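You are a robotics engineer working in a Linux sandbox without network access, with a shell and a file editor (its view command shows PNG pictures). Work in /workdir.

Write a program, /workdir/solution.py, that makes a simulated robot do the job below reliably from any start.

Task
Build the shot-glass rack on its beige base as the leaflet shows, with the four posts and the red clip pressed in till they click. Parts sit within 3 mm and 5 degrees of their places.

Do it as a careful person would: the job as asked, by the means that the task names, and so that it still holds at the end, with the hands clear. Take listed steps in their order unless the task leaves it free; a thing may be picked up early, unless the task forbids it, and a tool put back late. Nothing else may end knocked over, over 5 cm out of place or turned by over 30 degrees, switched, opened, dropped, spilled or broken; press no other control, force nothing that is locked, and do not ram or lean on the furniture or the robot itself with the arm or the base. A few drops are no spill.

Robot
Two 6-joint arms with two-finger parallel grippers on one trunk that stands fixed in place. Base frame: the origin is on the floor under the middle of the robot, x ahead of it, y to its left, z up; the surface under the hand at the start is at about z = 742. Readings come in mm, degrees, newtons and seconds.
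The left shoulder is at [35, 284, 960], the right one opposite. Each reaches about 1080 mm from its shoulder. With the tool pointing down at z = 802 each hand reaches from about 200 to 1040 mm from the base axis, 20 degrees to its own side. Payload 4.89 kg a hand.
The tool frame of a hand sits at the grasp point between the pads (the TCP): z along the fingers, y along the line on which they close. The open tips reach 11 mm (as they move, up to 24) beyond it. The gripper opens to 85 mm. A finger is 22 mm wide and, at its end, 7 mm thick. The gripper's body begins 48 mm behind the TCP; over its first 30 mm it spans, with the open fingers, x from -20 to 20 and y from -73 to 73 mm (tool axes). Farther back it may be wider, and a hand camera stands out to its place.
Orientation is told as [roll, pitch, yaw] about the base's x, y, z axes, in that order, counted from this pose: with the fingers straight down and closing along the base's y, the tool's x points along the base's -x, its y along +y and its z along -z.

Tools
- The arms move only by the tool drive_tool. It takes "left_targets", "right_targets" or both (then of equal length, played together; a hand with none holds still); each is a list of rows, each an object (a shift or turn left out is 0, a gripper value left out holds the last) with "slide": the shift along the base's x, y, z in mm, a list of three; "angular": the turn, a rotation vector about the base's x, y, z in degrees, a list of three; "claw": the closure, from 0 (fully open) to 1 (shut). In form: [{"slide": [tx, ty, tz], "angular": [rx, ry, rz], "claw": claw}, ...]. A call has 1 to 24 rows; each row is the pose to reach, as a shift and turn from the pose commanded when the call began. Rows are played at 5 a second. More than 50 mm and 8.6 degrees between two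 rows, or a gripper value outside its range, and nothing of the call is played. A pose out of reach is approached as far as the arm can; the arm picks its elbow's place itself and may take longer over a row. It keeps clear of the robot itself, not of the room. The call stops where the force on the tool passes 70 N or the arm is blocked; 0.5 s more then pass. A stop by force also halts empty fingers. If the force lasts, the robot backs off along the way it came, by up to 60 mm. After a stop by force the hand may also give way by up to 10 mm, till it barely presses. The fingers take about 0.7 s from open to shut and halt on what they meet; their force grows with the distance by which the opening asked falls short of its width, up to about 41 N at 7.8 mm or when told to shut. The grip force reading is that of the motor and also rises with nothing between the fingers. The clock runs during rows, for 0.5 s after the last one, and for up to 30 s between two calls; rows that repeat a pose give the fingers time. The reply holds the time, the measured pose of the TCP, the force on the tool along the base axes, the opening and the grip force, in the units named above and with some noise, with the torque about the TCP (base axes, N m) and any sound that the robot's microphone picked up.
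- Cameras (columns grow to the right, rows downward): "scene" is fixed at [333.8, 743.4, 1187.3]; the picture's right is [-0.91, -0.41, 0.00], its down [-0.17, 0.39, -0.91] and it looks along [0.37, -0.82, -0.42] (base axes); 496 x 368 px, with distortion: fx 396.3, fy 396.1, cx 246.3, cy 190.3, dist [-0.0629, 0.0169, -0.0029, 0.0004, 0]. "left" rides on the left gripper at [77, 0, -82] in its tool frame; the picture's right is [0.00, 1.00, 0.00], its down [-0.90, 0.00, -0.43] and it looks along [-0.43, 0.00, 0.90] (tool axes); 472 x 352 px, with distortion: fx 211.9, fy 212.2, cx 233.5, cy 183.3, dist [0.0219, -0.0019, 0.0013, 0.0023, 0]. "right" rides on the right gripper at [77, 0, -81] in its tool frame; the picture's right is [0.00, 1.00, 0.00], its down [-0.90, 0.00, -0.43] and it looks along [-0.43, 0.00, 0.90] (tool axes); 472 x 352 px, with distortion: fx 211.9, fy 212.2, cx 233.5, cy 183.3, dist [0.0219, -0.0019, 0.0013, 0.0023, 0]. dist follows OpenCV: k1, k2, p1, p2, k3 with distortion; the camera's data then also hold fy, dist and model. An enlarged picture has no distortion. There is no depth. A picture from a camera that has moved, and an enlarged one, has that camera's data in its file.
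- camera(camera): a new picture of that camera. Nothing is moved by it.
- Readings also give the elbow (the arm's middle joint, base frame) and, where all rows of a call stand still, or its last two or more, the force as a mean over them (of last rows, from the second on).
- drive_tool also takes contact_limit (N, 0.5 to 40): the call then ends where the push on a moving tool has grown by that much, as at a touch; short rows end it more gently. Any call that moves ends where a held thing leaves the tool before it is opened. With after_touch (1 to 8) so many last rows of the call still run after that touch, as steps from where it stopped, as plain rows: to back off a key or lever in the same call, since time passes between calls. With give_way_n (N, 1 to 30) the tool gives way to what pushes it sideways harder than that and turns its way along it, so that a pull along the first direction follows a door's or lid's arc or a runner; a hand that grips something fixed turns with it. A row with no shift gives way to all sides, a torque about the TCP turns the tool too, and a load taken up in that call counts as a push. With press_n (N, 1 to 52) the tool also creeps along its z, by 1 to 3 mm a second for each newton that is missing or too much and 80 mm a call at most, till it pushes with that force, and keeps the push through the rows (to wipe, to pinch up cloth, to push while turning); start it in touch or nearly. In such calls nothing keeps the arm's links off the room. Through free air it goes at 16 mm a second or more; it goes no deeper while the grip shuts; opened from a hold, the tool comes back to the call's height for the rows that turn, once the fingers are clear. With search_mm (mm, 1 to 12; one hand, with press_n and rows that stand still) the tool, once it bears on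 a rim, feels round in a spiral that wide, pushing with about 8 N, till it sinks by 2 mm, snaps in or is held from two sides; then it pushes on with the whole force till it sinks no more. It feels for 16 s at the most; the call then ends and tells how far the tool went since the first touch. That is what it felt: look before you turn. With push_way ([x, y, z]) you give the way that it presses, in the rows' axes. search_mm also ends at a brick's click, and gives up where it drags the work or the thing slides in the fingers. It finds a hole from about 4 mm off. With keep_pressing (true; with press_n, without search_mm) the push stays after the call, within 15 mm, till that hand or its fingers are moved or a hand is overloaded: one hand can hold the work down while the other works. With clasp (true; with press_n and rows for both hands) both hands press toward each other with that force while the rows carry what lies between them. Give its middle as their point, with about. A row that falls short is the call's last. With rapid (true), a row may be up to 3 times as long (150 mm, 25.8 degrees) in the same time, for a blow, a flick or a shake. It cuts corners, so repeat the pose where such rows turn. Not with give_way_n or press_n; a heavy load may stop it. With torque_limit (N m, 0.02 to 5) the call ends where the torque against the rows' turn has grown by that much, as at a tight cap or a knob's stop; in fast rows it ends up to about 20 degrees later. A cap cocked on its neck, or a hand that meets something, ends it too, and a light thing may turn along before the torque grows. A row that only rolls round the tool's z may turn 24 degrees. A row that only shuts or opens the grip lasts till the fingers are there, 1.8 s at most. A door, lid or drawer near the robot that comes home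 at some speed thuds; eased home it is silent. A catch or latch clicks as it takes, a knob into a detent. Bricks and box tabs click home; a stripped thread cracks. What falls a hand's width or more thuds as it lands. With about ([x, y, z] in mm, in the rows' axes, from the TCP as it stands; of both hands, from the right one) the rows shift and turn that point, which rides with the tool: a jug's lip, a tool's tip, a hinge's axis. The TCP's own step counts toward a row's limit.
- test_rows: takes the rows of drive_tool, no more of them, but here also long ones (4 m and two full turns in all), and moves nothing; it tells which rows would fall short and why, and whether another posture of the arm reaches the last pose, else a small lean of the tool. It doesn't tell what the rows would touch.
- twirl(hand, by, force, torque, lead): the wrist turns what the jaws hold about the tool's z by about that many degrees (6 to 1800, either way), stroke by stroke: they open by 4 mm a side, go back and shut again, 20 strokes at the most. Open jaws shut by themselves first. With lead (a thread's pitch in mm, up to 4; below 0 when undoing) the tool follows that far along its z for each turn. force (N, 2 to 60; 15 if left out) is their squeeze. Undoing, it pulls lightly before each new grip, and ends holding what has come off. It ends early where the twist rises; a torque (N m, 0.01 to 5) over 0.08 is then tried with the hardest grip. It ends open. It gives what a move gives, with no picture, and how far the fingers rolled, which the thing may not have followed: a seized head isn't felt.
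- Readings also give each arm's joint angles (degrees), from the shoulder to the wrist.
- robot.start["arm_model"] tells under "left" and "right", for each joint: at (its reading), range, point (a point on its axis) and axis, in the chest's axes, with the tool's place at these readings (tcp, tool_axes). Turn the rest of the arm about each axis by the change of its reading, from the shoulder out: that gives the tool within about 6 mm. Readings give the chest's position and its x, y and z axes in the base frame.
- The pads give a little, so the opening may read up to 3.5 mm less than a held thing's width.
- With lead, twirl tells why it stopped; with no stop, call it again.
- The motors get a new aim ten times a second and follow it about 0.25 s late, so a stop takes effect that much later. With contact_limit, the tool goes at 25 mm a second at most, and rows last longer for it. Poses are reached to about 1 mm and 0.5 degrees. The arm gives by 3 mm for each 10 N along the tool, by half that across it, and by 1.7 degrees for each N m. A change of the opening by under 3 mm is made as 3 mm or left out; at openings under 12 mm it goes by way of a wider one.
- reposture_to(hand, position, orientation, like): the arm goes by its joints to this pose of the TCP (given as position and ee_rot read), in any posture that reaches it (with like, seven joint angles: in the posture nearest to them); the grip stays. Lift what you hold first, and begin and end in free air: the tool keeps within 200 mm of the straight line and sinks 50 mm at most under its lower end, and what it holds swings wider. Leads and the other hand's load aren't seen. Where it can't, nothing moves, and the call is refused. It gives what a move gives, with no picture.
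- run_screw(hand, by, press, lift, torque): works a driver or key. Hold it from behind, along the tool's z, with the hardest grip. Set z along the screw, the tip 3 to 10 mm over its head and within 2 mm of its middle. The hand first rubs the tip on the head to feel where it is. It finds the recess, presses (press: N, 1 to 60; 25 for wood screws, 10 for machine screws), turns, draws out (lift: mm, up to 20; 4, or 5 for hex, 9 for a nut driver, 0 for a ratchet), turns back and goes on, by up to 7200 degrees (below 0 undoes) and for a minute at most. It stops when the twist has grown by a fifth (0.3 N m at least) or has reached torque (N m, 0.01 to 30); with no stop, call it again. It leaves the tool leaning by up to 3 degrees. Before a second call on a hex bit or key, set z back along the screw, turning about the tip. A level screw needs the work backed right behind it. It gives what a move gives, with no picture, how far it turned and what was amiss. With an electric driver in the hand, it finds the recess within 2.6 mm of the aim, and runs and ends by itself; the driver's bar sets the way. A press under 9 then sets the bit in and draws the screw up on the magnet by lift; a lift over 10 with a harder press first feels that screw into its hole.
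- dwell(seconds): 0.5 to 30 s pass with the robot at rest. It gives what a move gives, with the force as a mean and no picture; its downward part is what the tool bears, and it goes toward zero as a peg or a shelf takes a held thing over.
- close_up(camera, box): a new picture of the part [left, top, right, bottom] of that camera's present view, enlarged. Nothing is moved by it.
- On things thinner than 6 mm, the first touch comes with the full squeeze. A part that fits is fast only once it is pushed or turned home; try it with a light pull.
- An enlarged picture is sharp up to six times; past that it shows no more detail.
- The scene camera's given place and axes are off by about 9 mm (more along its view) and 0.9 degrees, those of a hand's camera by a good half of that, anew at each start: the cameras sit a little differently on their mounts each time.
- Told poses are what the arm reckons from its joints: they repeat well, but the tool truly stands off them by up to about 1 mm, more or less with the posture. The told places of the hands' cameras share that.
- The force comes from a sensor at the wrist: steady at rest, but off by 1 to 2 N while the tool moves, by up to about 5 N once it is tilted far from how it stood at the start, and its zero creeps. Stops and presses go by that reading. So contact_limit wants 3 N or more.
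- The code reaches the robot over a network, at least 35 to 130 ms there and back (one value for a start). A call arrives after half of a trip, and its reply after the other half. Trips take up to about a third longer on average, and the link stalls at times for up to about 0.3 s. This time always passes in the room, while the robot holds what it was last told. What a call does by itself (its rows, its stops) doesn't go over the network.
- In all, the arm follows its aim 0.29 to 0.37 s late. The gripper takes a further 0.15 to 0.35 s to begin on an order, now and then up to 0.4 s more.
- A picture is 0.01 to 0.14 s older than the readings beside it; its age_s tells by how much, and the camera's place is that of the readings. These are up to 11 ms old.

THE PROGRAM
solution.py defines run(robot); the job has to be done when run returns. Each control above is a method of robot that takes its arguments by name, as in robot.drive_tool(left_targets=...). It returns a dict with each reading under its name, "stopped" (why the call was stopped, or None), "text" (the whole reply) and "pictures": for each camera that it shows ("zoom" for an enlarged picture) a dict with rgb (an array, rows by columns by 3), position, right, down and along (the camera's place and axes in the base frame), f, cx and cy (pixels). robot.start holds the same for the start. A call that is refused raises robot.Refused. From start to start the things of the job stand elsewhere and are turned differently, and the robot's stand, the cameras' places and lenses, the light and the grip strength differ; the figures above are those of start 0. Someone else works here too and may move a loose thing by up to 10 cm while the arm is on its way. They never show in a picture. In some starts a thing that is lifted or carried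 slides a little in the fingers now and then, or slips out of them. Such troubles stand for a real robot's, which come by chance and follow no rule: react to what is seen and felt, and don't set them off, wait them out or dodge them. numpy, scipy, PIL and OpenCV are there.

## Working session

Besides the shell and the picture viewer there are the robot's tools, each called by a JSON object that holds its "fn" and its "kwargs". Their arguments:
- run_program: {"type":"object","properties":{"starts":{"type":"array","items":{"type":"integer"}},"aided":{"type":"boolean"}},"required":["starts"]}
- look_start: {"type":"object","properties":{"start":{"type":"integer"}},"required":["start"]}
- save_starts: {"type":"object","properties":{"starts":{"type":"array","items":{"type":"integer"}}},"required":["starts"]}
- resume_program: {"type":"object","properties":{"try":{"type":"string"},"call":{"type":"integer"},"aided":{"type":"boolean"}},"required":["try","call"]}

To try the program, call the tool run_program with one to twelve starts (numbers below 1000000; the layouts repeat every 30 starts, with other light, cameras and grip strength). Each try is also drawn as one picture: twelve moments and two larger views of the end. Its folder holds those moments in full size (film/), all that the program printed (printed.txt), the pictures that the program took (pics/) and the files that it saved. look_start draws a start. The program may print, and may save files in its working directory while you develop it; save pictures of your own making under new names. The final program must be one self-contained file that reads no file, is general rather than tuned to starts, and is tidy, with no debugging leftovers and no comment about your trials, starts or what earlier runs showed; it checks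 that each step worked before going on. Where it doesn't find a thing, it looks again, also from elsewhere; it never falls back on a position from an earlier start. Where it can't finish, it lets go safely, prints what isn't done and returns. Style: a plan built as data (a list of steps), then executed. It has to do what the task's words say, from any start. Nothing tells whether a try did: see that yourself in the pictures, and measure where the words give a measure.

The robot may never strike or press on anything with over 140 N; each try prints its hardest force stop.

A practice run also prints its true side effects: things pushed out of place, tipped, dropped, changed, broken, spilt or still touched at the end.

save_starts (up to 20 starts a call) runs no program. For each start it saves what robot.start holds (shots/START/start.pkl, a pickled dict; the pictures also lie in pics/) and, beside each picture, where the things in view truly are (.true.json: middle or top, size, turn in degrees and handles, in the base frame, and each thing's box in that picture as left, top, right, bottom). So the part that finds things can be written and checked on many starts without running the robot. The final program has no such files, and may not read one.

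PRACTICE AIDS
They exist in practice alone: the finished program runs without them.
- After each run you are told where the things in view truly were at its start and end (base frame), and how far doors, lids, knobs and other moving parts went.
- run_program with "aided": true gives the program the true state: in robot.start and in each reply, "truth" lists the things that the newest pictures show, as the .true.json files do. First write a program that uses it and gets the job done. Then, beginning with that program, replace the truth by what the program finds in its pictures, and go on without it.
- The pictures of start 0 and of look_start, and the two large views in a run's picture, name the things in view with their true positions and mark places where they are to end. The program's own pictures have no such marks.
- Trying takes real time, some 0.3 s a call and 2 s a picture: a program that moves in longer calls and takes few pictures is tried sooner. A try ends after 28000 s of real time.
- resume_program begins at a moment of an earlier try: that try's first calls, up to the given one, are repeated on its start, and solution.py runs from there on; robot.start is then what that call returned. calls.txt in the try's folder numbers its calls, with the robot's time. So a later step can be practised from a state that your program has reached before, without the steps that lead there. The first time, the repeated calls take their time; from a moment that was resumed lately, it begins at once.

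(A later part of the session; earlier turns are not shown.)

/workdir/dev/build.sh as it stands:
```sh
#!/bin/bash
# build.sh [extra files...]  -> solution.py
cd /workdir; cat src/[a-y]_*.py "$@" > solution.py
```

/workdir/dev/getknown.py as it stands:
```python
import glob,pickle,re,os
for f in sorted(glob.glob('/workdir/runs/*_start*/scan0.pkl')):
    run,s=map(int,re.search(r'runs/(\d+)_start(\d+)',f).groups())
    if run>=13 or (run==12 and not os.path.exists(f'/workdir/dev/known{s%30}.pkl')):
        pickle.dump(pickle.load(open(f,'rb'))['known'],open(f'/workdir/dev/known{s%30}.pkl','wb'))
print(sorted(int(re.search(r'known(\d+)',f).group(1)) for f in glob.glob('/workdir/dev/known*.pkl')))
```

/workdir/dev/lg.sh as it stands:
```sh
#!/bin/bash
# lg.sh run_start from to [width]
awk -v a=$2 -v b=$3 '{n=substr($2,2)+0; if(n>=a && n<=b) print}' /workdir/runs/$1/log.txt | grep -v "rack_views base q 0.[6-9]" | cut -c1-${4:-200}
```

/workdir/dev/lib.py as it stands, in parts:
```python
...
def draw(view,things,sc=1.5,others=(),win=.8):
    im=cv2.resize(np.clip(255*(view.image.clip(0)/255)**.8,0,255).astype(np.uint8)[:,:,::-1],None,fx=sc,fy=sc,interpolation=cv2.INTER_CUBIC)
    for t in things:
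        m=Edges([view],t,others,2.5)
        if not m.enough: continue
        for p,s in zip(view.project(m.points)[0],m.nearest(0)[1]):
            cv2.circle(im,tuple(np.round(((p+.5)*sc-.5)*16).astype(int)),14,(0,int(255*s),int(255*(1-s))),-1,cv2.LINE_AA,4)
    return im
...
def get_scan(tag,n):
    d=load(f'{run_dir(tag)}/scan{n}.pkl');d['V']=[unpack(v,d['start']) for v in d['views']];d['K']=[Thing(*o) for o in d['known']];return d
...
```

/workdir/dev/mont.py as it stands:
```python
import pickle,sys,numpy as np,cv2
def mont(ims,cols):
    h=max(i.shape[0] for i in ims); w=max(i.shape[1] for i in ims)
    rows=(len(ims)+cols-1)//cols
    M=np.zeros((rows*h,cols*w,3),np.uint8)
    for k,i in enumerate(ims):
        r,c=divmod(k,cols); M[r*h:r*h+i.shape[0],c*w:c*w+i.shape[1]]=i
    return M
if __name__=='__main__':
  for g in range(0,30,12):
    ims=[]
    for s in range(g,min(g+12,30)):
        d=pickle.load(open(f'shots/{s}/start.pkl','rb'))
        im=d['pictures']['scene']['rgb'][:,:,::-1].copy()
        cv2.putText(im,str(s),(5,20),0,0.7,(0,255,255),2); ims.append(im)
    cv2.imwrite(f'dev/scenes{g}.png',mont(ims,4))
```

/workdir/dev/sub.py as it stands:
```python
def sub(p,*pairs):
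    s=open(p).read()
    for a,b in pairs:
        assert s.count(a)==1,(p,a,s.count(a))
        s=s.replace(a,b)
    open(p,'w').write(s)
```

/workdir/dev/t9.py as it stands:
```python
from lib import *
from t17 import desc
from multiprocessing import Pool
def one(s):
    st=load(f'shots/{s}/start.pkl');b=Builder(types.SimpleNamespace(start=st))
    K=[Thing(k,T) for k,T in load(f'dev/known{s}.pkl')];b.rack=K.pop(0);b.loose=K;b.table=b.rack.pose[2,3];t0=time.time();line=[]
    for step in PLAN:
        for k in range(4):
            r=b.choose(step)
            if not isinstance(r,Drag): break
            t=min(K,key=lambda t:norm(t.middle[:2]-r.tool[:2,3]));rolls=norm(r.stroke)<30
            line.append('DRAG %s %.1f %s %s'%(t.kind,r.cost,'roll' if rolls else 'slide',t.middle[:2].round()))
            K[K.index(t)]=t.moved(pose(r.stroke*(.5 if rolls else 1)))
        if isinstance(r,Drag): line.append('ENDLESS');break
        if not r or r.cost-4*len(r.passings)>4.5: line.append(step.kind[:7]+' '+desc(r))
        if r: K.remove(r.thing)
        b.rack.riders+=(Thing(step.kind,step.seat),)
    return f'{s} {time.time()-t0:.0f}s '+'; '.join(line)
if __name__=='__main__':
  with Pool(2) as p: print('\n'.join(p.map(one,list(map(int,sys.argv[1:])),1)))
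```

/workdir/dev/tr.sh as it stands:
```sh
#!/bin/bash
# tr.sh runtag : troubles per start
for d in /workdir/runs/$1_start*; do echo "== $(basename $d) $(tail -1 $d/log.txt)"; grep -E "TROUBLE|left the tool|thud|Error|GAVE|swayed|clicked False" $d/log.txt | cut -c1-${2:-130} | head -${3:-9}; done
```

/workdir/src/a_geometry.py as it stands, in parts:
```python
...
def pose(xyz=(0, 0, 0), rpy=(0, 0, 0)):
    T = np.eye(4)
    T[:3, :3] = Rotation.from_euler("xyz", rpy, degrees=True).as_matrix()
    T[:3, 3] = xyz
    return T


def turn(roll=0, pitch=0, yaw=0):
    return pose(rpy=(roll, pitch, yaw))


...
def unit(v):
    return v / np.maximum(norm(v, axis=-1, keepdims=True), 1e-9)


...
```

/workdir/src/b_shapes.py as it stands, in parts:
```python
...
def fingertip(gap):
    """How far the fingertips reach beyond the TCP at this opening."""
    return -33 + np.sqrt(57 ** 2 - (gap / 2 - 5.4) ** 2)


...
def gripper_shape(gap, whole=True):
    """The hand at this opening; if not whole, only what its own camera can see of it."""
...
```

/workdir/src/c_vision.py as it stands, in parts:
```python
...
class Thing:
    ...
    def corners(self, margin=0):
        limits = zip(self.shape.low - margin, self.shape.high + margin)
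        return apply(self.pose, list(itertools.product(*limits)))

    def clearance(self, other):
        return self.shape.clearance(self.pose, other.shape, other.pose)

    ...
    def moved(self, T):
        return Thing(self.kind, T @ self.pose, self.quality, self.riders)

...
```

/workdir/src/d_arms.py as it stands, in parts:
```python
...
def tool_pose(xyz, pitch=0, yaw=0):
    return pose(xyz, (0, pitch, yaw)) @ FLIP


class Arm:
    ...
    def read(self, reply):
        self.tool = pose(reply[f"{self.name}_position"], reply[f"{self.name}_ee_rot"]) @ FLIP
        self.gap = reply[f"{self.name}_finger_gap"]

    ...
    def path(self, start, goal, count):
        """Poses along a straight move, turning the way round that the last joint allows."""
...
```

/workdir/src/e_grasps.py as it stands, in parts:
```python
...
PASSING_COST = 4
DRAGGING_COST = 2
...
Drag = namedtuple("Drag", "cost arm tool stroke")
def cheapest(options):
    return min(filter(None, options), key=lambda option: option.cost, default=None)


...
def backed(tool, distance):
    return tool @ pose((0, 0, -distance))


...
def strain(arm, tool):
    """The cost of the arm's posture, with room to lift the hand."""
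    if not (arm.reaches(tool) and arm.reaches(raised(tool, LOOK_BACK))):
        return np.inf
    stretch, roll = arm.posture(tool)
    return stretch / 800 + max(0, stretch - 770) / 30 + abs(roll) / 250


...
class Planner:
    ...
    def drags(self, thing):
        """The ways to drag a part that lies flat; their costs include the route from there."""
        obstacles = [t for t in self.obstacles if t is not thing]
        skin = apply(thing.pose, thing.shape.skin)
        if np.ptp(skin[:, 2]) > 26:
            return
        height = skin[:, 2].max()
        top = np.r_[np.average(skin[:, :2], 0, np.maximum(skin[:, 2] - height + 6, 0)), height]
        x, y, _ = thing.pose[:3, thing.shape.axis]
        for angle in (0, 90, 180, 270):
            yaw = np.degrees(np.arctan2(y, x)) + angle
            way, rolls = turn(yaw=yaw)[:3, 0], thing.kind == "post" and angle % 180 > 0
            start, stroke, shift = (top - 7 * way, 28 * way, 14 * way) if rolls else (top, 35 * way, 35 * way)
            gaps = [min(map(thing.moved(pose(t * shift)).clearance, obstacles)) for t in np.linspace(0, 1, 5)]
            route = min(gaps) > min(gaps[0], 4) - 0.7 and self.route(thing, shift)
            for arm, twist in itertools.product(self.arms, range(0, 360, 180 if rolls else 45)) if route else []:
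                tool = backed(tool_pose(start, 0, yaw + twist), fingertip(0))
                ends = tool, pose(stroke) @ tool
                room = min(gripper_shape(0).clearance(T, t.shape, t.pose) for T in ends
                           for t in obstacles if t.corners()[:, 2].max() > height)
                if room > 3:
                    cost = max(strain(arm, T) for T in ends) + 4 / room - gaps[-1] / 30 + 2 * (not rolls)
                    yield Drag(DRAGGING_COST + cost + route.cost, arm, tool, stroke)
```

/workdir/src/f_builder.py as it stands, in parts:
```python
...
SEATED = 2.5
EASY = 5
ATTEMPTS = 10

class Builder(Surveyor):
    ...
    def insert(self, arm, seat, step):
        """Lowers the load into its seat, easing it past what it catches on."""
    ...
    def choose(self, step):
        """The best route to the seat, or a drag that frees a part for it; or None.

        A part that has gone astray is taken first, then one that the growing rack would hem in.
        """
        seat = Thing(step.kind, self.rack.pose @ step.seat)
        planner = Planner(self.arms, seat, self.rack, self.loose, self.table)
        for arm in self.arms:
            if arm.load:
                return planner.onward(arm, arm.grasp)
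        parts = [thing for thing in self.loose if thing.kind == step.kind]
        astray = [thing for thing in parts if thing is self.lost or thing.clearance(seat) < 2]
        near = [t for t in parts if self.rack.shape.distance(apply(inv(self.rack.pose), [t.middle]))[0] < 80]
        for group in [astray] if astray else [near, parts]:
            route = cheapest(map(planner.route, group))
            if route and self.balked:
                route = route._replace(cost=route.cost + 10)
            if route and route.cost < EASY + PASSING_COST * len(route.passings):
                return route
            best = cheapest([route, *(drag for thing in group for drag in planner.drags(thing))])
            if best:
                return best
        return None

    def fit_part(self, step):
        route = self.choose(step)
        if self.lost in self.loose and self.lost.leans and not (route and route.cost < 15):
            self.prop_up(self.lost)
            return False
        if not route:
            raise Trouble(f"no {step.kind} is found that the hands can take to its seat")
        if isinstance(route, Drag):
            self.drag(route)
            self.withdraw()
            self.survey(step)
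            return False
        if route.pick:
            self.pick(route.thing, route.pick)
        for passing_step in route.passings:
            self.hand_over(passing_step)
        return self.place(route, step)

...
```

View /tmp/a.png

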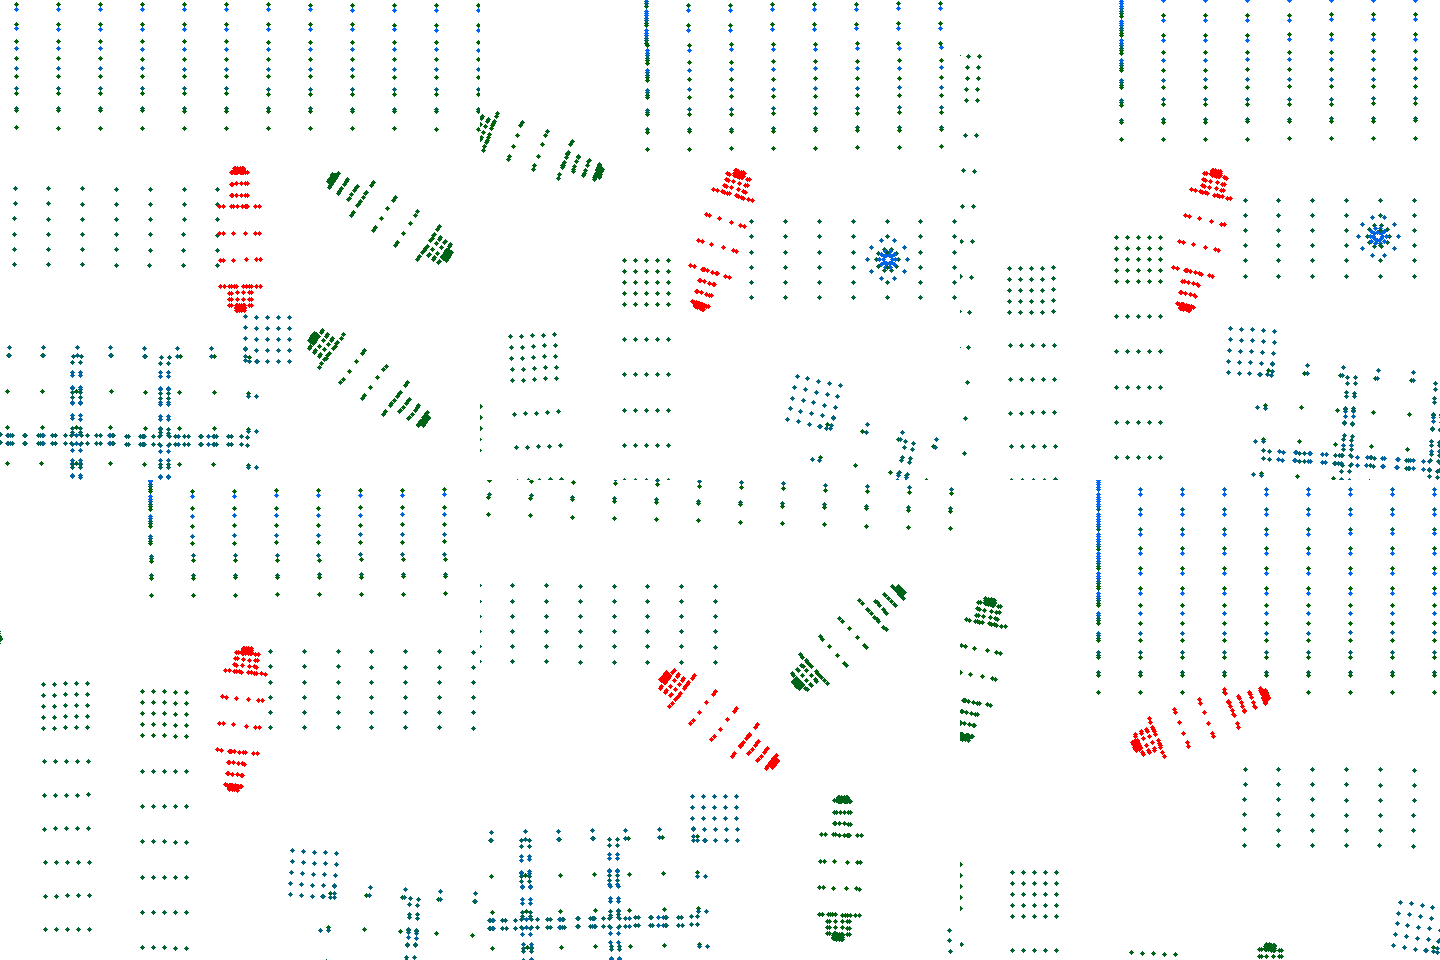

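```bash
cd /workdir && python3 - <<'E'
import sys; sys.path.insert(0,'/workdir/dev')
from sub import sub
s=open('src/e_grasps.py').read()
i=s.index('        for angle in (0, 90, 180, 270):')
s=s[:i]+'''        taller = [t for t in obstacles if t.corners()[:, 2].max() > height]
        for angle, share in itertools.product((0, 90, 180, 270), (0.35, 0.6, 1)):
            yaw = np.degrees(np.arctan2(y, x)) + angle
            rolls = thing.kind == "post" and angle % 180 > 0
            shift = turn(yaw=yaw)[:3, 0] * share * (14 if rolls else 45)
            start, stroke = (top - shift / 2, 2 * shift) if rolls else (top, shift)
            gaps = [min(map(thing.moved(pose(t * shift)).clearance, obstacles)) for t in np.linspace(0, 1, 5)]
            options = []
            for arm, twist in itertools.product(self.arms, range(0, 360, 180 if rolls else 45)):
                tool = backed(tool_pose(start, 0, yaw + twist), fingertip(0))
                ends = tool, pose(stroke) @ tool
                room = min(gripper_shape(0).clearance(T, t.shape, t.pose) for T in ends for t in taller)
                cost = max(strain(arm, T) for T in ends) + 4 / max(room - 2, 1e-3) - gaps[-1] / 30
                options.append(Drag(DRAGGING_COST + cost + (not rolls), arm, tool, stroke))
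            drag = cheapest(options)
            route = drag.cost < 10 and min(gaps) > min(gaps[0], 2) - 0.7 and self.route(thing, shift)
            if route:
                yield drag._replace(cost=drag.cost + route.cost)
'''
open('src/e_grasps.py','w').write(s)
s=open('src/f_builder.py').read()
i=s.index('        for group in [astray] if astray'); j=s.index('    def fit_part')
s=s[:i]+'''        routes = {thing: planner.route(thing) for thing in astray or parts}
        near.sort(key=lambda thing: -routes[thing].cost if routes.get(thing) else -np.inf)
        for group in [astray] if astray else [*([thing] for thing in near), parts]:
            best = cheapest(routes[thing] for thing in group)
            if best and self.balked:
                best = best._replace(cost=best.cost + 10)
            if not best or best.cost > EASY + PASSING_COST * len(best.passings):
                best = cheapest([best, *(drag for thing in group for drag in planner.drags(thing))])
            if best and best.cost < HARD:
                break
        return best

'''+s[j:]
s=s.replace('EASY = 5\n','EASY, HARD = 5, 18\n')
open('src/f_builder.py','w').write(s)
sub('dev/t9.py',("rolls=norm(r.stroke)<30","rolls=t.kind=='post' and abs(unit(r.stroke)@t.pose[:3,2])<.5"),("'roll' if rolls else 'slide',","('roll' if rolls else 'slide')+'%.0f'%norm(r.stroke),"))
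E
time python3 dev/t9.py 2 3 4 6 8 14 17 18 19 16
```

```text
2 50s post 9.1:L10>R0(w20 p12 s0 l10); DRAG post 10.1 slide45 [787. 292.]
3 65s DRAG post 9.0 roll28 [745. -86.]; DRAG post 8.9 roll28 [734. 214.]
4 42s post 9.1:L10>R0(w20 p12 s0 l10); long ra 5.1:L0L0(w22 p11 s0 l0)
6 41s post 15.6:L0>R0(w11 p12 s2 l0); short r 7.6:L10L0(w22 p11 s-4 l-10)
8 25s clip 10.9:R10>L0(w35 p12 s0 l-10)
14 67s clip 9.5:R0>L0; DRAG post 17.8 roll17 [753. 284.]; post 14.4:L0>R0(w20 p12 s5 l0)
17 43s DRAG post 11.4 roll28 [736.  71.]
18 62s clip 8.7:R0>L0; DRAG post 14.2 roll28 [779.  82.]; post 10.9:L0>R0(w11 p12 s2 l0)
19 62s DRAG post 10.6 roll28 [ 695. -120.]; long ra 5.0:L10L0(w22 p11 s0 l10)
16 28s clip 9.4:R0>L0(w35 p12 s-2 l0)
real	4m10.717s
user	8m1.910s
sys	0m0.158s
```

```bash
cd /workdir && dev/build.sh dev/debug.py && python3 -c "import ast;ast.parse(open('solution.py').read())" && echo ok
```

```text
ok
```

{"fn": "run_program", "kwargs": {"starts": [2,17,18,19,10,11,13,15], "aided": true}}

```text
start 2: the program ran to its end; ended at 1303 s after 704 calls; force stops 0; side effects: none; picture: runs/014_start2/film.png
truly, at the start (base frame, mm): glass rack base middle [554.0, 102.0, 762.0], turned -8.0 degrees; long divider middle [581.0, -59.0, 771.0], turned 2.0 degrees; long divider middle [582.0, -127.0, 771.0], turned 2.0 degrees; long divider middle [585.0, -229.0, 771.0], turned 2.0 degrees; short divider middle [582.0, -93.0, 771.0], turned 2.0 degrees; short divider middle [583.0, -161.0, 771.0], turned 2.0 degrees; short divider middle [584.0, -195.0, 771.0], turned 2.0 degrees; short divider middle [586.0, -263.0, 771.0], turned 2.0 degrees; long rail middle [543.0, 319.0, 749.0], turned -2.0 degrees; short rail middle [605.0, 373.0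, 749.0], turned 0.0 degrees; long rail middle [586.0, 420.0, 749.0], turned 2.0 degrees; short rail middle [682.0, 469.0, 749.0], turned 0.0 degrees; corner post middle [788.0, 291.0, 751.0], turned 25.0 degrees; corner post middle [638.0, 257.0, 751.0], turned -1.0 degrees; corner post middle [758.0, -65.0, 751.0], turned 126.0 degrees; corner post middle [813.0, 402.0, 750.0], turned -10.0 degrees
truly, at the end (base frame, mm): glass rack base middle [554.0, 105.0, 762.0], turned -8.0 degrees; long divider middle [554.0, 108.0, 772.0], turned -8.0 degrees; long divider middle [560.0, 151.0, 772.0], turned -8.0 degrees; long divider middle [548.0, 64.0, 772.0], turned -8.0 degrees; short divider middle [619.0, 99.0, 773.0], turned 82.0 degrees; short divider middle [489.0, 117.0, 773.0], turned 82.0 degrees; short divider middle [576.0, 105.0, 773.0], turned 82.0 degrees; short divider middle [532.0, 110.0, 773.0], turned 82.0 degrees; long rail middle [567.0, 202.0, 832.0], turned -8.0 degrees; short rail middle [671.0, 92.0, 831.0], turned 82.0 degrees; long rail middle [542.0, 13.0, 832.0], turned -8.0 degrees; short rail middle [438.0, 123.0, 831.0], turned 82.0 degrees; corner post middle [683.0, 186.0, 807.0], turned 64.0 degrees; corner post middle [426.0, 29.0, 807.0], turned -63.0 degrees; corner post middle [451.0, 218.0, 807.0], turned 22.0 degrees; corner post middle [658.0, -2.0, 807.0], turned 161.0 degrees

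start 17: the program ran to its end; ended at 1074 s after 581 calls; force stops 0; side effects: none; picture: runs/014_start17/film.png
truly, at the start (base frame, mm): glass rack base middle [571.0, 157.0, 762.0], turned 180.0 degrees; long divider middle [511.0, -57.0, 771.0], turned 6.0 degrees; long divider middle [518.0, -124.0, 771.0], turned 6.0 degrees; long divider middle [529.0, -226.0, 771.0], turned 6.0 degrees; short divider middle [514.0, -91.0, 771.0], turned 6.0 degrees; short divider middle [522.0, -158.0, 771.0], turned 6.0 degrees; short divider middle [525.0, -192.0, 771.0], turned 6.0 degrees; short divider middle [532.0, -260.0, 771.0], turned 6.0 degrees; long rail middle [569.0, 322.0, 749.0], turned 1.0 degrees; short rail middle [584.0, 379.0, 749.0], turned 4.0 degrees; long rail middle [615.0, 425.0, 749.0], turned 0.0 degrees; short rail middle [468.0, 466.0, 749.0], turned -1.0 degrees; corner post middle [666.0, 8.0, 751.0], turned 54.0 degrees; corner post middle [737.0, 71.0, 751.0], turned -179.0 degrees; corner post middle [569.0, 13.0, 751.0], turned -40.0 degrees; corner post middle [747.0, -4.0, 751.0], turned -123.0 degrees
truly, at the end (base frame, mm): glass rack base middle [571.0, 157.0, 762.0], turned 180.0 degrees; long divider middle [571.0, 198.0, 772.0], turned 0.0 degrees; long divider middle [571.0, 110.0, 772.0], turned 0.0 degrees; long divider middle [571.0, 154.0, 772.0], turned 0.0 degrees; short divider middle [549.0, 154.0, 773.0], turned -91.0 degrees; short divider middle [505.0, 154.0, 773.0], turned -90.0 degrees; short divider middle [636.0, 154.0, 773.0], turned 90.0 degrees; short divider middle [593.0, 154.0, 773.0], turned 89.0 degrees; long rail middle [570.0, 58.0, 832.0], turned 0.0 degrees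; short rail middle [688.0, 153.0, 831.0], turned -90.0 degrees; long rail middle [571.0, 249.0, 832.0], turned 180.0 degrees; short rail middle [453.0, 155.0, 831.0], turned -90.0 degrees; corner post middle [453.0, 60.0, 807.0], turned -102.0 degrees; corner post middle [688.0, 248.0, 807.0], turned -11.0 degrees; corner post middle [454.0, 250.0, 807.0], turned 29.0 degrees; corner post middle [687.0, 58.0, 807.0], turned -121.0 degrees

start 18: the program ran to its end; ended at 991 s after 550 calls; force stops 0; side effects: none; picture: runs/014_start18/film.png
truly, at the start (base frame, mm): glass rack base middle [596.0, -65.0, 762.0], turned -93.0 degrees; long divider middle [609.0, -263.0, 771.0], turned -13.0 degrees; long divider middle [594.0, -329.0, 771.0], turned -13.0 degrees; long divider middle [571.0, -429.0, 771.0], turned -13.0 degrees; short divider middle [601.0, -296.0, 771.0], turned -13.0 degrees; short divider middle [586.0, -363.0, 771.0], turned -13.0 degrees; short divider middle [578.0, -396.0, 771.0], turned -13.0 degrees; short divider middle [563.0, -462.0, 771.0], turned -13.0 degrees; long rail middle [665.0, 121.0, 749.0], turned 0.0 degrees; short rail middle [690.0, 169.0, 749.0], turned 1.0 degrees; long rail middle [600.0, 218.0, 749.0], turned 0.0 degrees; short rail middle [611.0, 286.0, 749.0], turned -1.0 degrees; corner post middle [779.0, 82.0, 751.0], turned -6.0 degrees; corner post middle [809.0, 237.0, 751.0], turned 110.0 degrees; corner post middle [777.0, -343.0, 751.0], turned 115.0 degrees; corner post middle [763.0, -192.0, 751.0], turned 90.0 degrees
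truly, at the end (base frame, mm): glass rack base middle [597.0, -65.0, 762.0], turned -93.0 degrees; long divider middle [556.0, -63.0, 772.0], turned 87.0 degrees; long divider middle [644.0, -67.0, 772.0], turned 87.0 degrees; long divider middle [600.0, -65.0, 772.0], turned 87.0 degrees; short divider middle [596.0, -130.0, 773.0], turned -3.0 degrees; short divider middle [604.0, 1.0, 773.0], turned -3.0 degrees; short divider middle [602.0, -43.0, 773.0], turned -3.0 degrees; short divider middle [599.0, -87.0, 773.0], turned -3.0 degrees; long rail middle [696.0, -70.0, 832.0], turned -93.0 degrees; short rail middle [607.0, 52.0, 831.0], turned -3.0 degrees; long rail middle [505.0, -60.0, 832.0], turned -93.0 degrees; short rail middle [594.0, -182.0, 831.0], turned -3.0 degrees; corner post middle [512.0, 57.0, 807.0], turned -103.0 degrees; corner post middle [499.0, -177.0, 807.0], turned -33.0 degrees; corner post middle [689.0, -187.0, 807.0], turned -112.0 degrees; corner post middle [702.0, 47.0, 807.0], turned -101.0 degrees

start 19: the program ran to its end; ended at 968 s after 555 calls; force stops 0; side effects: none; picture: runs/014_start19/film.png
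truly, at the start (base frame, mm): glass rack base middle [527.0, -28.0, 762.0], turned 1.0 degrees; long divider middle [516.0, -255.0, 771.0], turned 3.0 degrees; long divider middle [520.0, -323.0, 771.0], turned 3.0 degrees; long divider middle [525.0, -425.0, 771.0], turned 3.0 degrees; short divider middle [518.0, -289.0, 771.0], turned 3.0 degrees; short divider middle [521.0, -357.0, 771.0], turned 3.0 degrees; short divider middle [523.0, -391.0, 771.0], turned 3.0 degrees; short divider middle [527.0, -459.0, 771.0], turned 3.0 degrees; long rail middle [627.0, 118.0, 749.0], turned 2.0 degrees; short rail middle [559.0, 175.0, 749.0], turned -7.0 degrees; long rail middle [560.0, 229.0, 749.0], turned 0.0 degrees; short rail middle [660.0, 279.0, 749.0], turned -6.0 degrees; corner post middle [694.0, -120.0, 751.0], turned 52.0 degrees; corner post middle [736.0, -185.0, 751.0], turned 132.0 degrees; corner post middle [620.0, -181.0, 751.0], turned 178.0 degrees; corner post middle [528.0, -188.0, 751.0], turned -152.0 degrees
truly, at the end (base frame, mm): glass rack base middle [530.0, -26.0, 762.0], turned 2.0 degrees; long divider middle [529.0, -23.0, 772.0], turned 2.0 degrees; long divider middle [528.0, 20.0, 772.0], turned 2.0 degrees; long divider middle [531.0, -68.0, 772.0], turned 2.0 degrees; short divider middle [507.0, -24.0, 773.0], turned 92.0 degrees; short divider middle [552.0, -23.0, 773.0], turned 92.0 degrees; short divider middle [463.0, -25.0, 773.0], turned 92.0 degrees; short divider middle [596.0, -21.0, 773.0], turned 92.0 degrees; long rail middle [526.0, 71.0, 832.0], turned 2.0 degrees; short rail middle [646.0, -20.0, 831.0], turned -88.0 degrees; long rail middle [533.0, -119.0, 832.0], turned 2.0 degrees; short rail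 middle [413.0, -28.0, 831.0], turned -88.0 degrees; corner post middle [416.0, -122.0, 807.0], turned 57.0 degrees; corner post middle [643.0, 75.0, 807.0], turned -89.0 degrees; corner post middle [410.0, 68.0, 807.0], turned 31.0 degrees; corner post middle [650.0, -115.0, 807.0], turned -122.0 degrees

start 10: the program ran to its end; ended at 1102 s after 576 calls; force stops 0; side effects: none; picture: runs/014_start10/film.png
truly, at the start (base frame, mm): glass rack base middle [642.0, 50.0, 762.0], turned -88.0 degrees; long divider middle [608.0, -150.0, 771.0], turned 22.0 degrees; long divider middle [634.0, -213.0, 771.0], turned 22.0 degrees; long divider middle [673.0, -307.0, 771.0], turned 22.0 degrees; short divider middle [621.0, -181.0, 771.0], turned 22.0 degrees; short divider middle [647.0, -244.0, 771.0], turned 22.0 degrees; short divider middle [660.0, -276.0, 771.0], turned 22.0 degrees; short divider middle [686.0, -338.0, 771.0], turned 22.0 degrees; long rail middle [634.0, 224.0, 749.0], turned 3.0 degrees; short rail middle [655.0, 273.0, 749.0], turned 0.0 degrees; long rail middle [641.0, 335.0, 749.0], turned 1.0 degrees; short rail middle [665.0, 378.0, 749.0], turned -2.0 degrees; corner post middle [856.0, 296.0, 750.0], turned 102.0 degrees; corner post middle [806.0, -80.0, 751.0], turned 58.0 degrees; corner post middle [828.0, 145.0, 751.0], turned 92.0 degrees; corner post middle [791.0, 14.0, 783.0], turned -90.0 degrees
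truly, at the end (base frame, mm): glass rack base middle [642.0, 51.0, 762.0], turned -87.0 degrees; long divider middle [645.0, 51.0, 772.0], turned 93.0 degrees; long divider middle [689.0, 53.0, 772.0], turned 93.0 degrees; long divider middle [601.0, 49.0, 772.0], turned 93.0 degrees; short divider middle [644.0, 73.0, 773.0], turned 3.0 degrees; short divider middle [646.0, 29.0, 773.0], turned 3.0 degrees; short divider middle [642.0, 117.0, 773.0], turned 3.0 degrees; short divider middle [648.0, -15.0, 773.0], turned 3.0 degrees; long rail middle [740.0, 56.0, 832.0], turned -87.0 degrees; short rail middle [651.0, -66.0, 831.0], turned 3.0 degrees; long rail middle [550.0, 47.0, 832.0], turned -87.0 degrees; short rail middle [639.0, 168.0, 831.0], turned 3.0 degrees; corner post middle [556.0, -71.0, 807.0], turned -14.0 degrees; corner post middle [544.0, 163.0, 807.0], turned 26.0 degrees; corner post middle [746.0, -61.0, 807.0], turned 71.0 degrees; corner post middle [734.0, 173.0, 807.0], turned -55.0 degrees

start 11: the program ran to its end; ended at 1208 s after 640 calls; force stops 0; side effects: none; picture: runs/014_start11/film.png
truly, at the start (base frame, mm): glass rack base middle [600.0, 83.0, 762.0], turned 2.0 degrees; long divider middle [590.0, -170.0, 771.0], turned -11.0 degrees; long divider middle [577.0, -237.0, 771.0], turned -11.0 degrees; long divider middle [558.0, -337.0, 771.0], turned -11.0 degrees; short divider middle [584.0, -203.0, 771.0], turned -11.0 degrees; short divider middle [571.0, -270.0, 771.0], turned -11.0 degrees; short divider middle [564.0, -303.0, 771.0], turned -11.0 degrees; short divider middle [551.0, -370.0, 771.0], turned -11.0 degrees; long rail middle [665.0, 221.0, 749.0], turned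 0.0 degrees; short rail middle [669.0, 276.0, 749.0], turned 3.0 degrees; long rail middle [653.0, 334.0, 749.0], turned -178.0 degrees; short rail middle [668.0, 387.0, 749.0], turned -4.0 degrees; corner post middle [818.0, 208.0, 751.0], turned -128.0 degrees; corner post middle [793.0, 68.0, 783.0], turned -96.0 degrees; corner post middle [788.0, 18.0, 783.0], turned -96.0 degrees; corner post middle [755.0, -243.0, 751.0], turned 55.0 degrees
truly, at the end (base frame, mm): glass rack base middle [601.0, 86.0, 762.0], turned 3.0 degrees; long divider middle [603.0, 45.0, 772.0], turned 3.0 degrees; long divider middle [599.0, 133.0, 772.0], turned 3.0 degrees; long divider middle [601.0, 89.0, 772.0], turned 3.0 degrees; short divider middle [599.0, -191.0, 755.0], turned 5.0 degrees; short divider middle [535.0, 86.0, 773.0], turned 93.0 degrees; short divider middle [623.0, 90.0, 773.0], turned 93.0 degrees; short divider middle [579.0, 88.0, 773.0], turned 93.0 degrees; long rail middle [665.0, 221.0, 749.0], turned 0.0 degrees; short rail middle [669.0, 276.0, 749.0], turned 3.0 degrees; long rail middle [653.0, 334.0, 749.0], turned -178.0 degrees; short rail middle [668.0, 387.0, 749.0], turned -4.0 degrees; corner post middle [818.0, 208.0, 751.0], turned -128.0 degrees; corner post middle [793.0, 68.0, 783.0], turned -96.0 degrees; corner post middle [788.0, 18.0, 783.0], turned -96.0 degrees; corner post middle [755.0, -243.0, 751.0], turned 55.0 degrees
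Stopped because the fingers met something on their way to the short divider. Not fitted: short divider, clip, post, post, post, post, long rail, long rail, short rail, short rail

start 13: the program ran to its end; ended at 758 s after 444 calls; force stops 0; side effects: none; picture: runs/014_start13/film.png
truly, at the start (base frame, mm): glass rack base middle [638.0, 48.0, 762.0], turned -91.0 degrees; long divider middle [618.0, -124.0, 771.0], turned 3.0 degrees; long divider middle [622.0, -192.0, 771.0], turned 3.0 degrees; long divider middle [627.0, -294.0, 771.0], turned 3.0 degrees; short divider middle [620.0, -158.0, 771.0], turned 3.0 degrees; short divider middle [624.0, -226.0, 771.0], turned 3.0 degrees; short divider middle [626.0, -260.0, 771.0], turned 3.0 degrees; short divider middle [629.0, -327.0, 771.0], turned 3.0 degrees; long rail middle [635.0, 229.0, 749.0], turned 2.0 degrees; short rail middle [655.0, 273.0, 749.0], turned 0.0 degrees; long rail middle [670.0, 321.0, 749.0], turned 2.0 degrees; short rail middle [659.0, 391.0, 749.0], turned 2.0 degrees; corner post middle [784.0, 144.0, 783.0], turned -87.0 degrees; corner post middle [786.0, 94.0, 783.0], turned -87.0 degrees; corner post middle [788.0, 44.0, 783.0], turned -87.0 degrees; corner post middle [791.0, -6.0, 783.0], turned -87.0 degrees
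truly, at the end (base frame, mm): glass rack base middle [640.0, 48.0, 762.0], turned -91.0 degrees; long divider middle [643.0, 48.0, 772.0], turned 89.0 degrees; long divider middle [599.0, 48.0, 772.0], turned 89.0 degrees; long divider middle [687.0, 47.0, 772.0], turned 89.0 degrees; short divider middle [642.0, -18.0, 773.0], turned -1.0 degrees; short divider middle [644.0, 114.0, 773.0], turned -1.0 degrees; short divider middle [643.0, 69.0, 773.0], turned -1.0 degrees; short divider middle [643.0, 26.0, 773.0], turned -1.0 degrees; long rail middle [738.0, 46.0, 832.0], turned -91.0 degrees; short rail middle [641.0, -70.0, 831.0], turned -1.0 degrees; long rail middle [548.0, 49.0, 832.0], turned -91.0 degrees; short rail middle [645.0, 165.0, 831.0], turned -1.0 degrees; corner post middle [736.0, -71.0, 807.0], turned -121.0 degrees; corner post middle [547.0, -68.0, 807.0], turned -150.0 degrees; corner post middle [740.0, 163.0, 807.0], turned -60.0 degrees; corner post middle [550.0, 166.0, 807.0], turned 60.0 degrees

start 15: the program ran to its end; ended at 1451 s after 732 calls; force stops 1, the hardest at 304 N; side effects: none; picture: runs/014_start15/film.png
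truly, at the start (base frame, mm): glass rack base middle [576.0, 38.0, 762.0], turned 167.0 degrees; long divider middle [633.0, -182.0, 771.0], turned -16.0 degrees; long divider middle [615.0, -248.0, 771.0], turned -16.0 degrees; long divider middle [588.0, -346.0, 771.0], turned -16.0 degrees; short divider middle [624.0, -215.0, 771.0], turned -16.0 degrees; short divider middle [606.0, -280.0, 771.0], turned -16.0 degrees; short divider middle [597.0, -313.0, 771.0], turned -16.0 degrees; short divider middle [578.0, -379.0, 771.0], turned -16.0 degrees; long rail middle [658.0, 222.0, 749.0], turned -3.0 degrees; short rail middle [655.0, 273.0, 749.0], turned 0.0 degrees; long rail middle [634.0, 323.0, 749.0], turned 3.0 degrees; short rail middle [607.0, 389.0, 749.0], turned -1.0 degrees; corner post middle [849.0, 308.0, 750.0], turned 23.0 degrees; corner post middle [815.0, -179.0, 751.0], turned -104.0 degrees; corner post middle [816.0, -288.0, 751.0], turned 122.0 degrees; corner post middle [819.0, 222.0, 751.0], turned 94.0 degrees
truly, at the end (base frame, mm): glass rack base middle [576.0, 39.0, 762.0], turned 168.0 degrees; long divider middle [575.0, 36.0, 772.0], turned -12.0 degrees; long divider middle [566.0, -7.0, 772.0], turned -12.0 degrees; long divider middle [585.0, 79.0, 772.0], turned -12.0 degrees; short divider middle [511.0, 50.0, 773.0], turned 78.0 degrees; short divider middle [639.0, 22.0, 773.0], turned 78.0 degrees; short divider middle [553.0, 40.0, 773.0], turned 78.0 degrees; short divider middle [596.0, 31.0, 773.0], turned 78.0 degrees; long rail middle [658.0, 222.0, 749.0], turned -3.0 degrees; short rail middle [655.0, 273.0, 749.0], turned 0.0 degrees; long rail middle [634.0, 323.0, 749.0], turned 3.0 degrees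; short rail middle [607.0, 389.0, 749.0], turned -1.0 degrees; corner post middle [849.0, 308.0, 750.0], turned 23.0 degrees; corner post middle [481.0, 154.0, 807.0], turned 46.0 degrees; corner post middle [669.0, -82.0, 807.0], turned -133.0 degrees; corner post middle [710.0, 103.0, 807.0], turned 150.0 degrees
Stopped because the jaws did not close on the post. Not fitted: post, long rail, long rail, short rail, short rail
```

```bash
cd /workdir; dev/tr.sh 014 150 14 | grep -v swayed
```

```text
== 014_start10  1102 #576 end; real 1358.55 cpu 244.55
  712 #376 TROUBLE the jaws did not close on the post
  794 #417 TROUBLE the jaws did not close on the post
== 014_start11  1208 #640 end; real 1506.55 cpu 413.39
  127 #72     R {}  gap 0.00 F [-0.1, 1.0, 0.2] z 871.40 stopped in row 3 (right hand): the held thing left the tool; the commanded pose is now the me
  127 #72 TROUBLE the long divider slipped out of the jaws
  348 #203     R {}  gap 0.00 F [-0.3, -0.2, 0.2] z 871.50 stopped in row 3 (right hand): the held thing left the tool; the commanded pose is now the 
  348 #203 TROUBLE the short divider slipped out of the jaws
  470 #273     R {}  gap 0.00 F [-0.9, -0.2, 0.5] z 880.40 stopped in row 5 (right hand): the held thing left the tool; the commanded pose is now the 
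  470 #273 TROUBLE the short divider slipped out of the jaws
  560 #311 TROUBLE the jaws did not close on the short divider
  656 #353 TROUBLE the jaws did not close on the short divider
  747 #394 TROUBLE the fingers met something on their way to the short divider
  824 #434 TROUBLE the fingers met something on their way to the short divider
  899 #474 TROUBLE the fingers met something on their way to the short divider
  973 #514 TROUBLE the fingers met something on their way to the short divider
 1049 #554 TROUBLE the fingers met something on their way to the short divider
== 014_start13   758 #444 end; real 921.90 cpu 72.82
== 014_start15  1451 #732 end; real 1782.22 cpu 468.57
  416 #246 TROUBLE the jaws did not close on the post
  763 #402 TROUBLE stopped in row 2 (left hand): the force on the tool passed its limit at 304 N (the readings are from after the stop); the commanded
  829 #435 TROUBLE the jaws did not close on the post
  917 #475 TROUBLE the jaws did not close on the post
 1020 #518 TROUBLE the jaws did not close on the post
 1093 #559 TROUBLE the jaws did not close on the post
 1186 #600 TROUBLE the jaws did not close on the post
 1266 #640 TROUBLE the fingers met something on their way to the post
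 1270 #643 TROUBLE a hand fell short of its goal
 1344 #683 TROUBLE the jaws did not close on the post
 1437 #725 TROUBLE the jaws did not close on the post
== 014_start17  1074 #581 end; real 1389.60 cpu 233.54
  635 #339 TROUBLE the jaws did not close on the post
== 014_start18   991 #550 end; real 1234.67 cpu 179.17
  711 #391 TROUBLE the jaws did not close on the post
== 014_start19   968 #555 end; real 1262.08 cpu 191.09
  355 #218 TROUBLE the fingers met something on their way to the clip
== 014_start2  1303 #704 end; real 1624.69 cpu 279.83
  647 #355 TROUBLE the fingers met something on their way to the post
  812 #434 TROUBLE the jaws did not close on the post
```

```bash
cd /workdir && grep -n -E "drag|force on|passed|TROUBLE" runs/014_start15/log.txt | cut -c1-250 | head -40
```

```text
138:  416 #246 TROUBLE the jaws did not close on the post
220:  763 #402     L {}  gap 0.00 F [0.0, -2.6, 3.8] z 860.10 stops so far: 1, the hardest at 304 N | stopped in row 2 (left hand): the force on the tool passed its limit at 304 N (the readings are from after the stop); the commanded pose is now the 
221:  763 #402 TROUBLE stopped in row 2 (left hand): the force on the tool passed its limit at 304 N (the readings are from after the stop); the commanded pose is now the measured one
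242:  829 #435 TROUBLE the jaws did not close on the post
270:  917 #475 TROUBLE the jaws did not close on the post
306: 1020 #518 TROUBLE the jaws did not close on the post
334: 1093 #559 TROUBLE the jaws did not close on the post
363: 1186 #600 TROUBLE the jaws did not close on the post
391: 1266 #640 TROUBLE the fingers met something on their way to the post
395: 1270 #643 TROUBLE a hand fell short of its goal
422: 1344 #683 TROUBLE the jaws did not close on the post
452: 1437 #725 TROUBLE the jaws did not close on the post
```

```bash
cd /workdir && sed -n '195,246p' runs/014_start15/log.txt | cut -c1-330; grep -c drag runs/014_*/log.txt
```

```text
  696 #362     R {'contact_limit': 5}  gap 32.00 F [-0.3, -0.6, 0.5] z 767.40 
  698 #363     R {} 1.00 gap 20.10 F [-0.6, -1.2, 0.6] z 767.40 
  699 #364 hand_over 
  707 #370   fit079 measure_load post q 0.71 [ 0.8 -0.3 -1.8 -0.   0.1 -0.1]
  712 #372     L {'contact_limit': 5}  gap 32.00 F [1.5, -0.1, 1.3] z 995.90 
  714 #373     L {} 1.00 gap 20.10 F [1.8, 0.0, 1.2] z 995.80 
  716 #375 place  post
  730 #382   fit080 rack_views base q 0.61 [-3.8 -1.7  0.   0.   0.  -0.1]
  730 #382   fit081 rack_views base q 0.91 [ 1.9  0.2 -0.4 -0.   0.1  0.5]
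  730 #382   fit082 measure_load post q 0.69 [ 0.8 -0.4 -0.7  0.1  0.3 -0. ]
  732 #385   fit083 rack_views base q 0.64 [ 0.1 -0.1  0.   0.   0.  -0. ]
  732 #385   fit084 rack_views base q 0.91 [ 1.8  0.3 -0.4 -0.   0.1  0.5]
  732 #385   fit085 measure_load post q 0.71 [-0.   0.1  0.   0.1  0.1 -0. ]
  736 #387     L {'contact_limit': 6}  gap 20.10 F [0.5, -0.5, 2.3] z 826.40 stopped in row 6 (left hand): touch
  736 #387 left [ 0.1 -0.1 -1.4 -0.4 -0.   0.5]
  738 #391   fit086 rack_views base q 0.79 [-0.2 -0.1  0.   0.  -0.  -0. ]
  738 #391   fit087 rack_views base q 0.90 [ 1.8  0.5 -0.2 -0.   0.1  0.6]
  738 #391   fit088 seated_part post q 0.78 [ 0.2 -0.  -1.8 -0.1  0.1  0. ]
  738 #391 seated 0.78 1.80 [-0.3  0.   1.8  0.1  0.1 -0. ]
  740 #392     L {} 1.00 gap 0.00 F [0.3, 0.3, 0.3] z 876.00 
  743 #394     L {'contact_limit': 5}  gap 0.00 F [-0.2, -0.5, 2.3] z 867.50 stopped in row 5 (left hand): touch
  746 #395     L {'press_n': 30}  gap 0.00 F [-4.6, 0.6, 28.7] z 865.90 heard: snap
  746 #395 clicked True [-1.5  0.6  1.1 -0.   0.3  0.1]
  749 #397   route post [835.5 501.6 750.3] 0.37 34.3 left20 w8 open15 >> left0
  749 #397 pick post 
  763 #402     L {}  gap 0.00 F [0.0, -2.6, 3.8] z 860.10 stops so far: 1, the hardest at 304 N | stopped in row 2 (left hand): the force on the tool passed its limit at 304 N (the readings are from after the stop); the commanded pose is now the measured one
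  763 #402 TROUBLE stopped in row 2 (left hand): the force on the tool passed its limit at 304 N (the readings are from after the stop); the commanded pose is now the measured one
  764 #403     R {}  gap 32.50 F [-0.4, -0.4, 0.4] z 1099.50 stops so far: 1, the hardest at 304 N
  766 #404     R {}  gap 85.20 F [-0.4, -0.5, 0.5] z 1099.60 stops so far: 1, the hardest at 304 N
  767 #405     L {}  gap 0.00 F [0.8, -0.8, 0.8] z 910.50 stops so far: 1, the hardest at 304 N
  771 #406     L {}  gap 0.00 F [0.4, -0.7, 0.6] z 1099.20 stops so far: 1, the hardest at 304 N
  773 #407     L {}  gap 85.20 F [0.6, -0.9, 0.7] z 1099.20 stops so far: 1, the hardest at 304 N
  773 #407 survey post
  775 #408     L {}  gap 85.20 F [0.6, -0.2, 1.0] z 1040.60 stops so far: 1, the hardest at 304 N
  778 #413     L {}  gap 85.20 F [0.1, 0.1, 0.6] z 1039.70 stops so far: 1, the hardest at 304 N
  780 #418     L {}  gap 85.20 F [-0.1, -0.5, 1.1] z 1040.70 stops so far: 1, the hardest at 304 N
  783 #423     L {}  gap 85.20 F [0.5, -0.6, 1.3] z 1040.90 stops so far: 1, the hardest at 304 N
  783 #427 base [575.   36.6 740.5] 0.61 dhol 80 (605 -284); llea 43 (943 17); lrai 67 (635 319); lrai 61 (657 218); ppos 25 (789 -6); phol 81 (794 73); psta 56 (726 505); srai 62 (655 273); srai 57 (608 389);
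  783 #427 pick post 
  816 #428     L {}  gap 85.20 F [0.1, -0.6, 1.2] z 1099.40 stops so far: 1, the hardest at 304 N
  819 #429     R {}  gap 85.20 F [-0.8, -0.6, 0.2] z 880.50 stops so far: 1, the hardest at 304 N
  820 #430     R {}  gap 85.20 F [-0.5, -0.3, 0.4] z 873.80 stops so far: 1, the hardest at 304 N
  822 #431     R {} 0.62 gap 32.50 F [-0.5, -0.3, 0.3] z 872.70 stops so far: 1, the hardest at 304 N
  822 #432   fit089 pick post q 0.38 [20.2 -2.9 -0.  -0.   0.   0. ]
  824 #433     R {}  gap 32.50 F [-0.4, -0.3, 0.0] z 848.30 stops so far: 1, the hardest at 304 N
  828 #434     R {'contact_limit': 5}  gap 32.50 F [-0.7, -0.2, 0.8] z 802.50 stops so far: 1, the hardest at 304 N
  829 #435     R {} 1.00 gap 0.00 F [-0.5, -0.3, 0.6] z 802.50 stops so far: 1, the hardest at 304 N
  829 #435 TROUBLE the jaws did not close on the post
  831 #436     R {} 0.86 gap 12.10 F [-0.6, -0.8, 0.4] z 802.50 stops so far: 1, the hardest at 304 N
  832 #437     R {}  gap 12.10 F [-0.5, 0.2, -0.2] z 852.50 stops so far: 1, the hardest at 304 N
  833 #438     L {}  gap 85.20 F [0.5, -0.5, 0.9] z 1099.40 stops so far: 1, the hardest at 304 N
  834 #439     R {}  gap 12.10 F [-0.6, -0.4, -0.2] z 880.50 stops so far: 1, the hardest at 304 N
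runs/014_start10/log.txt:1
runs/014_start11/log.txt:0
runs/014_start13/log.txt:0
runs/014_start15/log.txt:0
runs/014_start17/log.txt:2
runs/014_start18/log.txt:1
runs/014_start19/log.txt:1
runs/014_start2/log.txt:3
```

```bash
cd /workdir && grep -E "^ *[0-9]+ #[0-9]+ base" runs/014_start15/log.txt | cut -c1-520 | head -3; python3 - <<'E'
import sys; sys.path.insert(0,'dev')
from lib import *
d=get_scan('014_start15',1)
V=d['V'];K=d['K']
mont_=[draw(V[k],K,1.5) for k in (0,1,4,5)]
cv2.imwrite('/tmp/a.png',np.vstack([np.hstack(mont_[:2]),np.hstack(mont_[2:])]))
E
```

```text
   51 #39 base [575.1  34.6 740.3] 1 ccli 73 (799 -59); llea 45 (942 18); ldiv 64 (614 -247); ldiv 59 (586 -347); ldiv 59 (632 -184); lrai 67 (660 220); lrai 62 (634 320); ppos 81 (815 -289); ppos 73 (815 -180); ppos 66 (821 220); ppos 39 (798 150); phol 80 (793 74); psta 44 (727 501); sdiv 77 (579 -379); sdiv 69 (598 -314); sdiv 59 (604 -281); sdiv 55 (621 -214); srai 58 (607 390); srai 57 (654 274);
  482 #280 base [575.3  35.8 740.5] 0.65 dhol 76 (605 -284); llea 34 (944 16); lrai 59 (658 221); lrai 54 (636 321); ppos 78 (816 -180); ppos 57 (816 -289); ppos 37 (836 502); ppos 48 (821 221); phol 72 (793 73); psta 77 (725 503); srai 66 (607 389); srai 53 (655 272);
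  783 #427 base [575.   36.6 740.5] 0.61 dhol 80 (605 -284); llea 43 (943 17); lrai 67 (635 319); lrai 61 (657 218); ppos 25 (789 -6); phol 81 (794 73); psta 56 (726 505); srai 62 (655 273); srai 57 (608 389);Traceback (most recent call last):
  File "<stdin>", line 6, in <module>
    return _nx.concatenate(arrs, 1, dtype=dtype, casting=casting)
           ~~~~~~~~~~~~~~~^^^^^^^^^^^^^^^^^^^^^^^^^^^^^^^^^^^^^^^
ValueError: all the input array dimensions except for the concatenation axis must match exactly, but along dimension 0, the array at index 0 has size 528 and the array at index 1 has size 526
```

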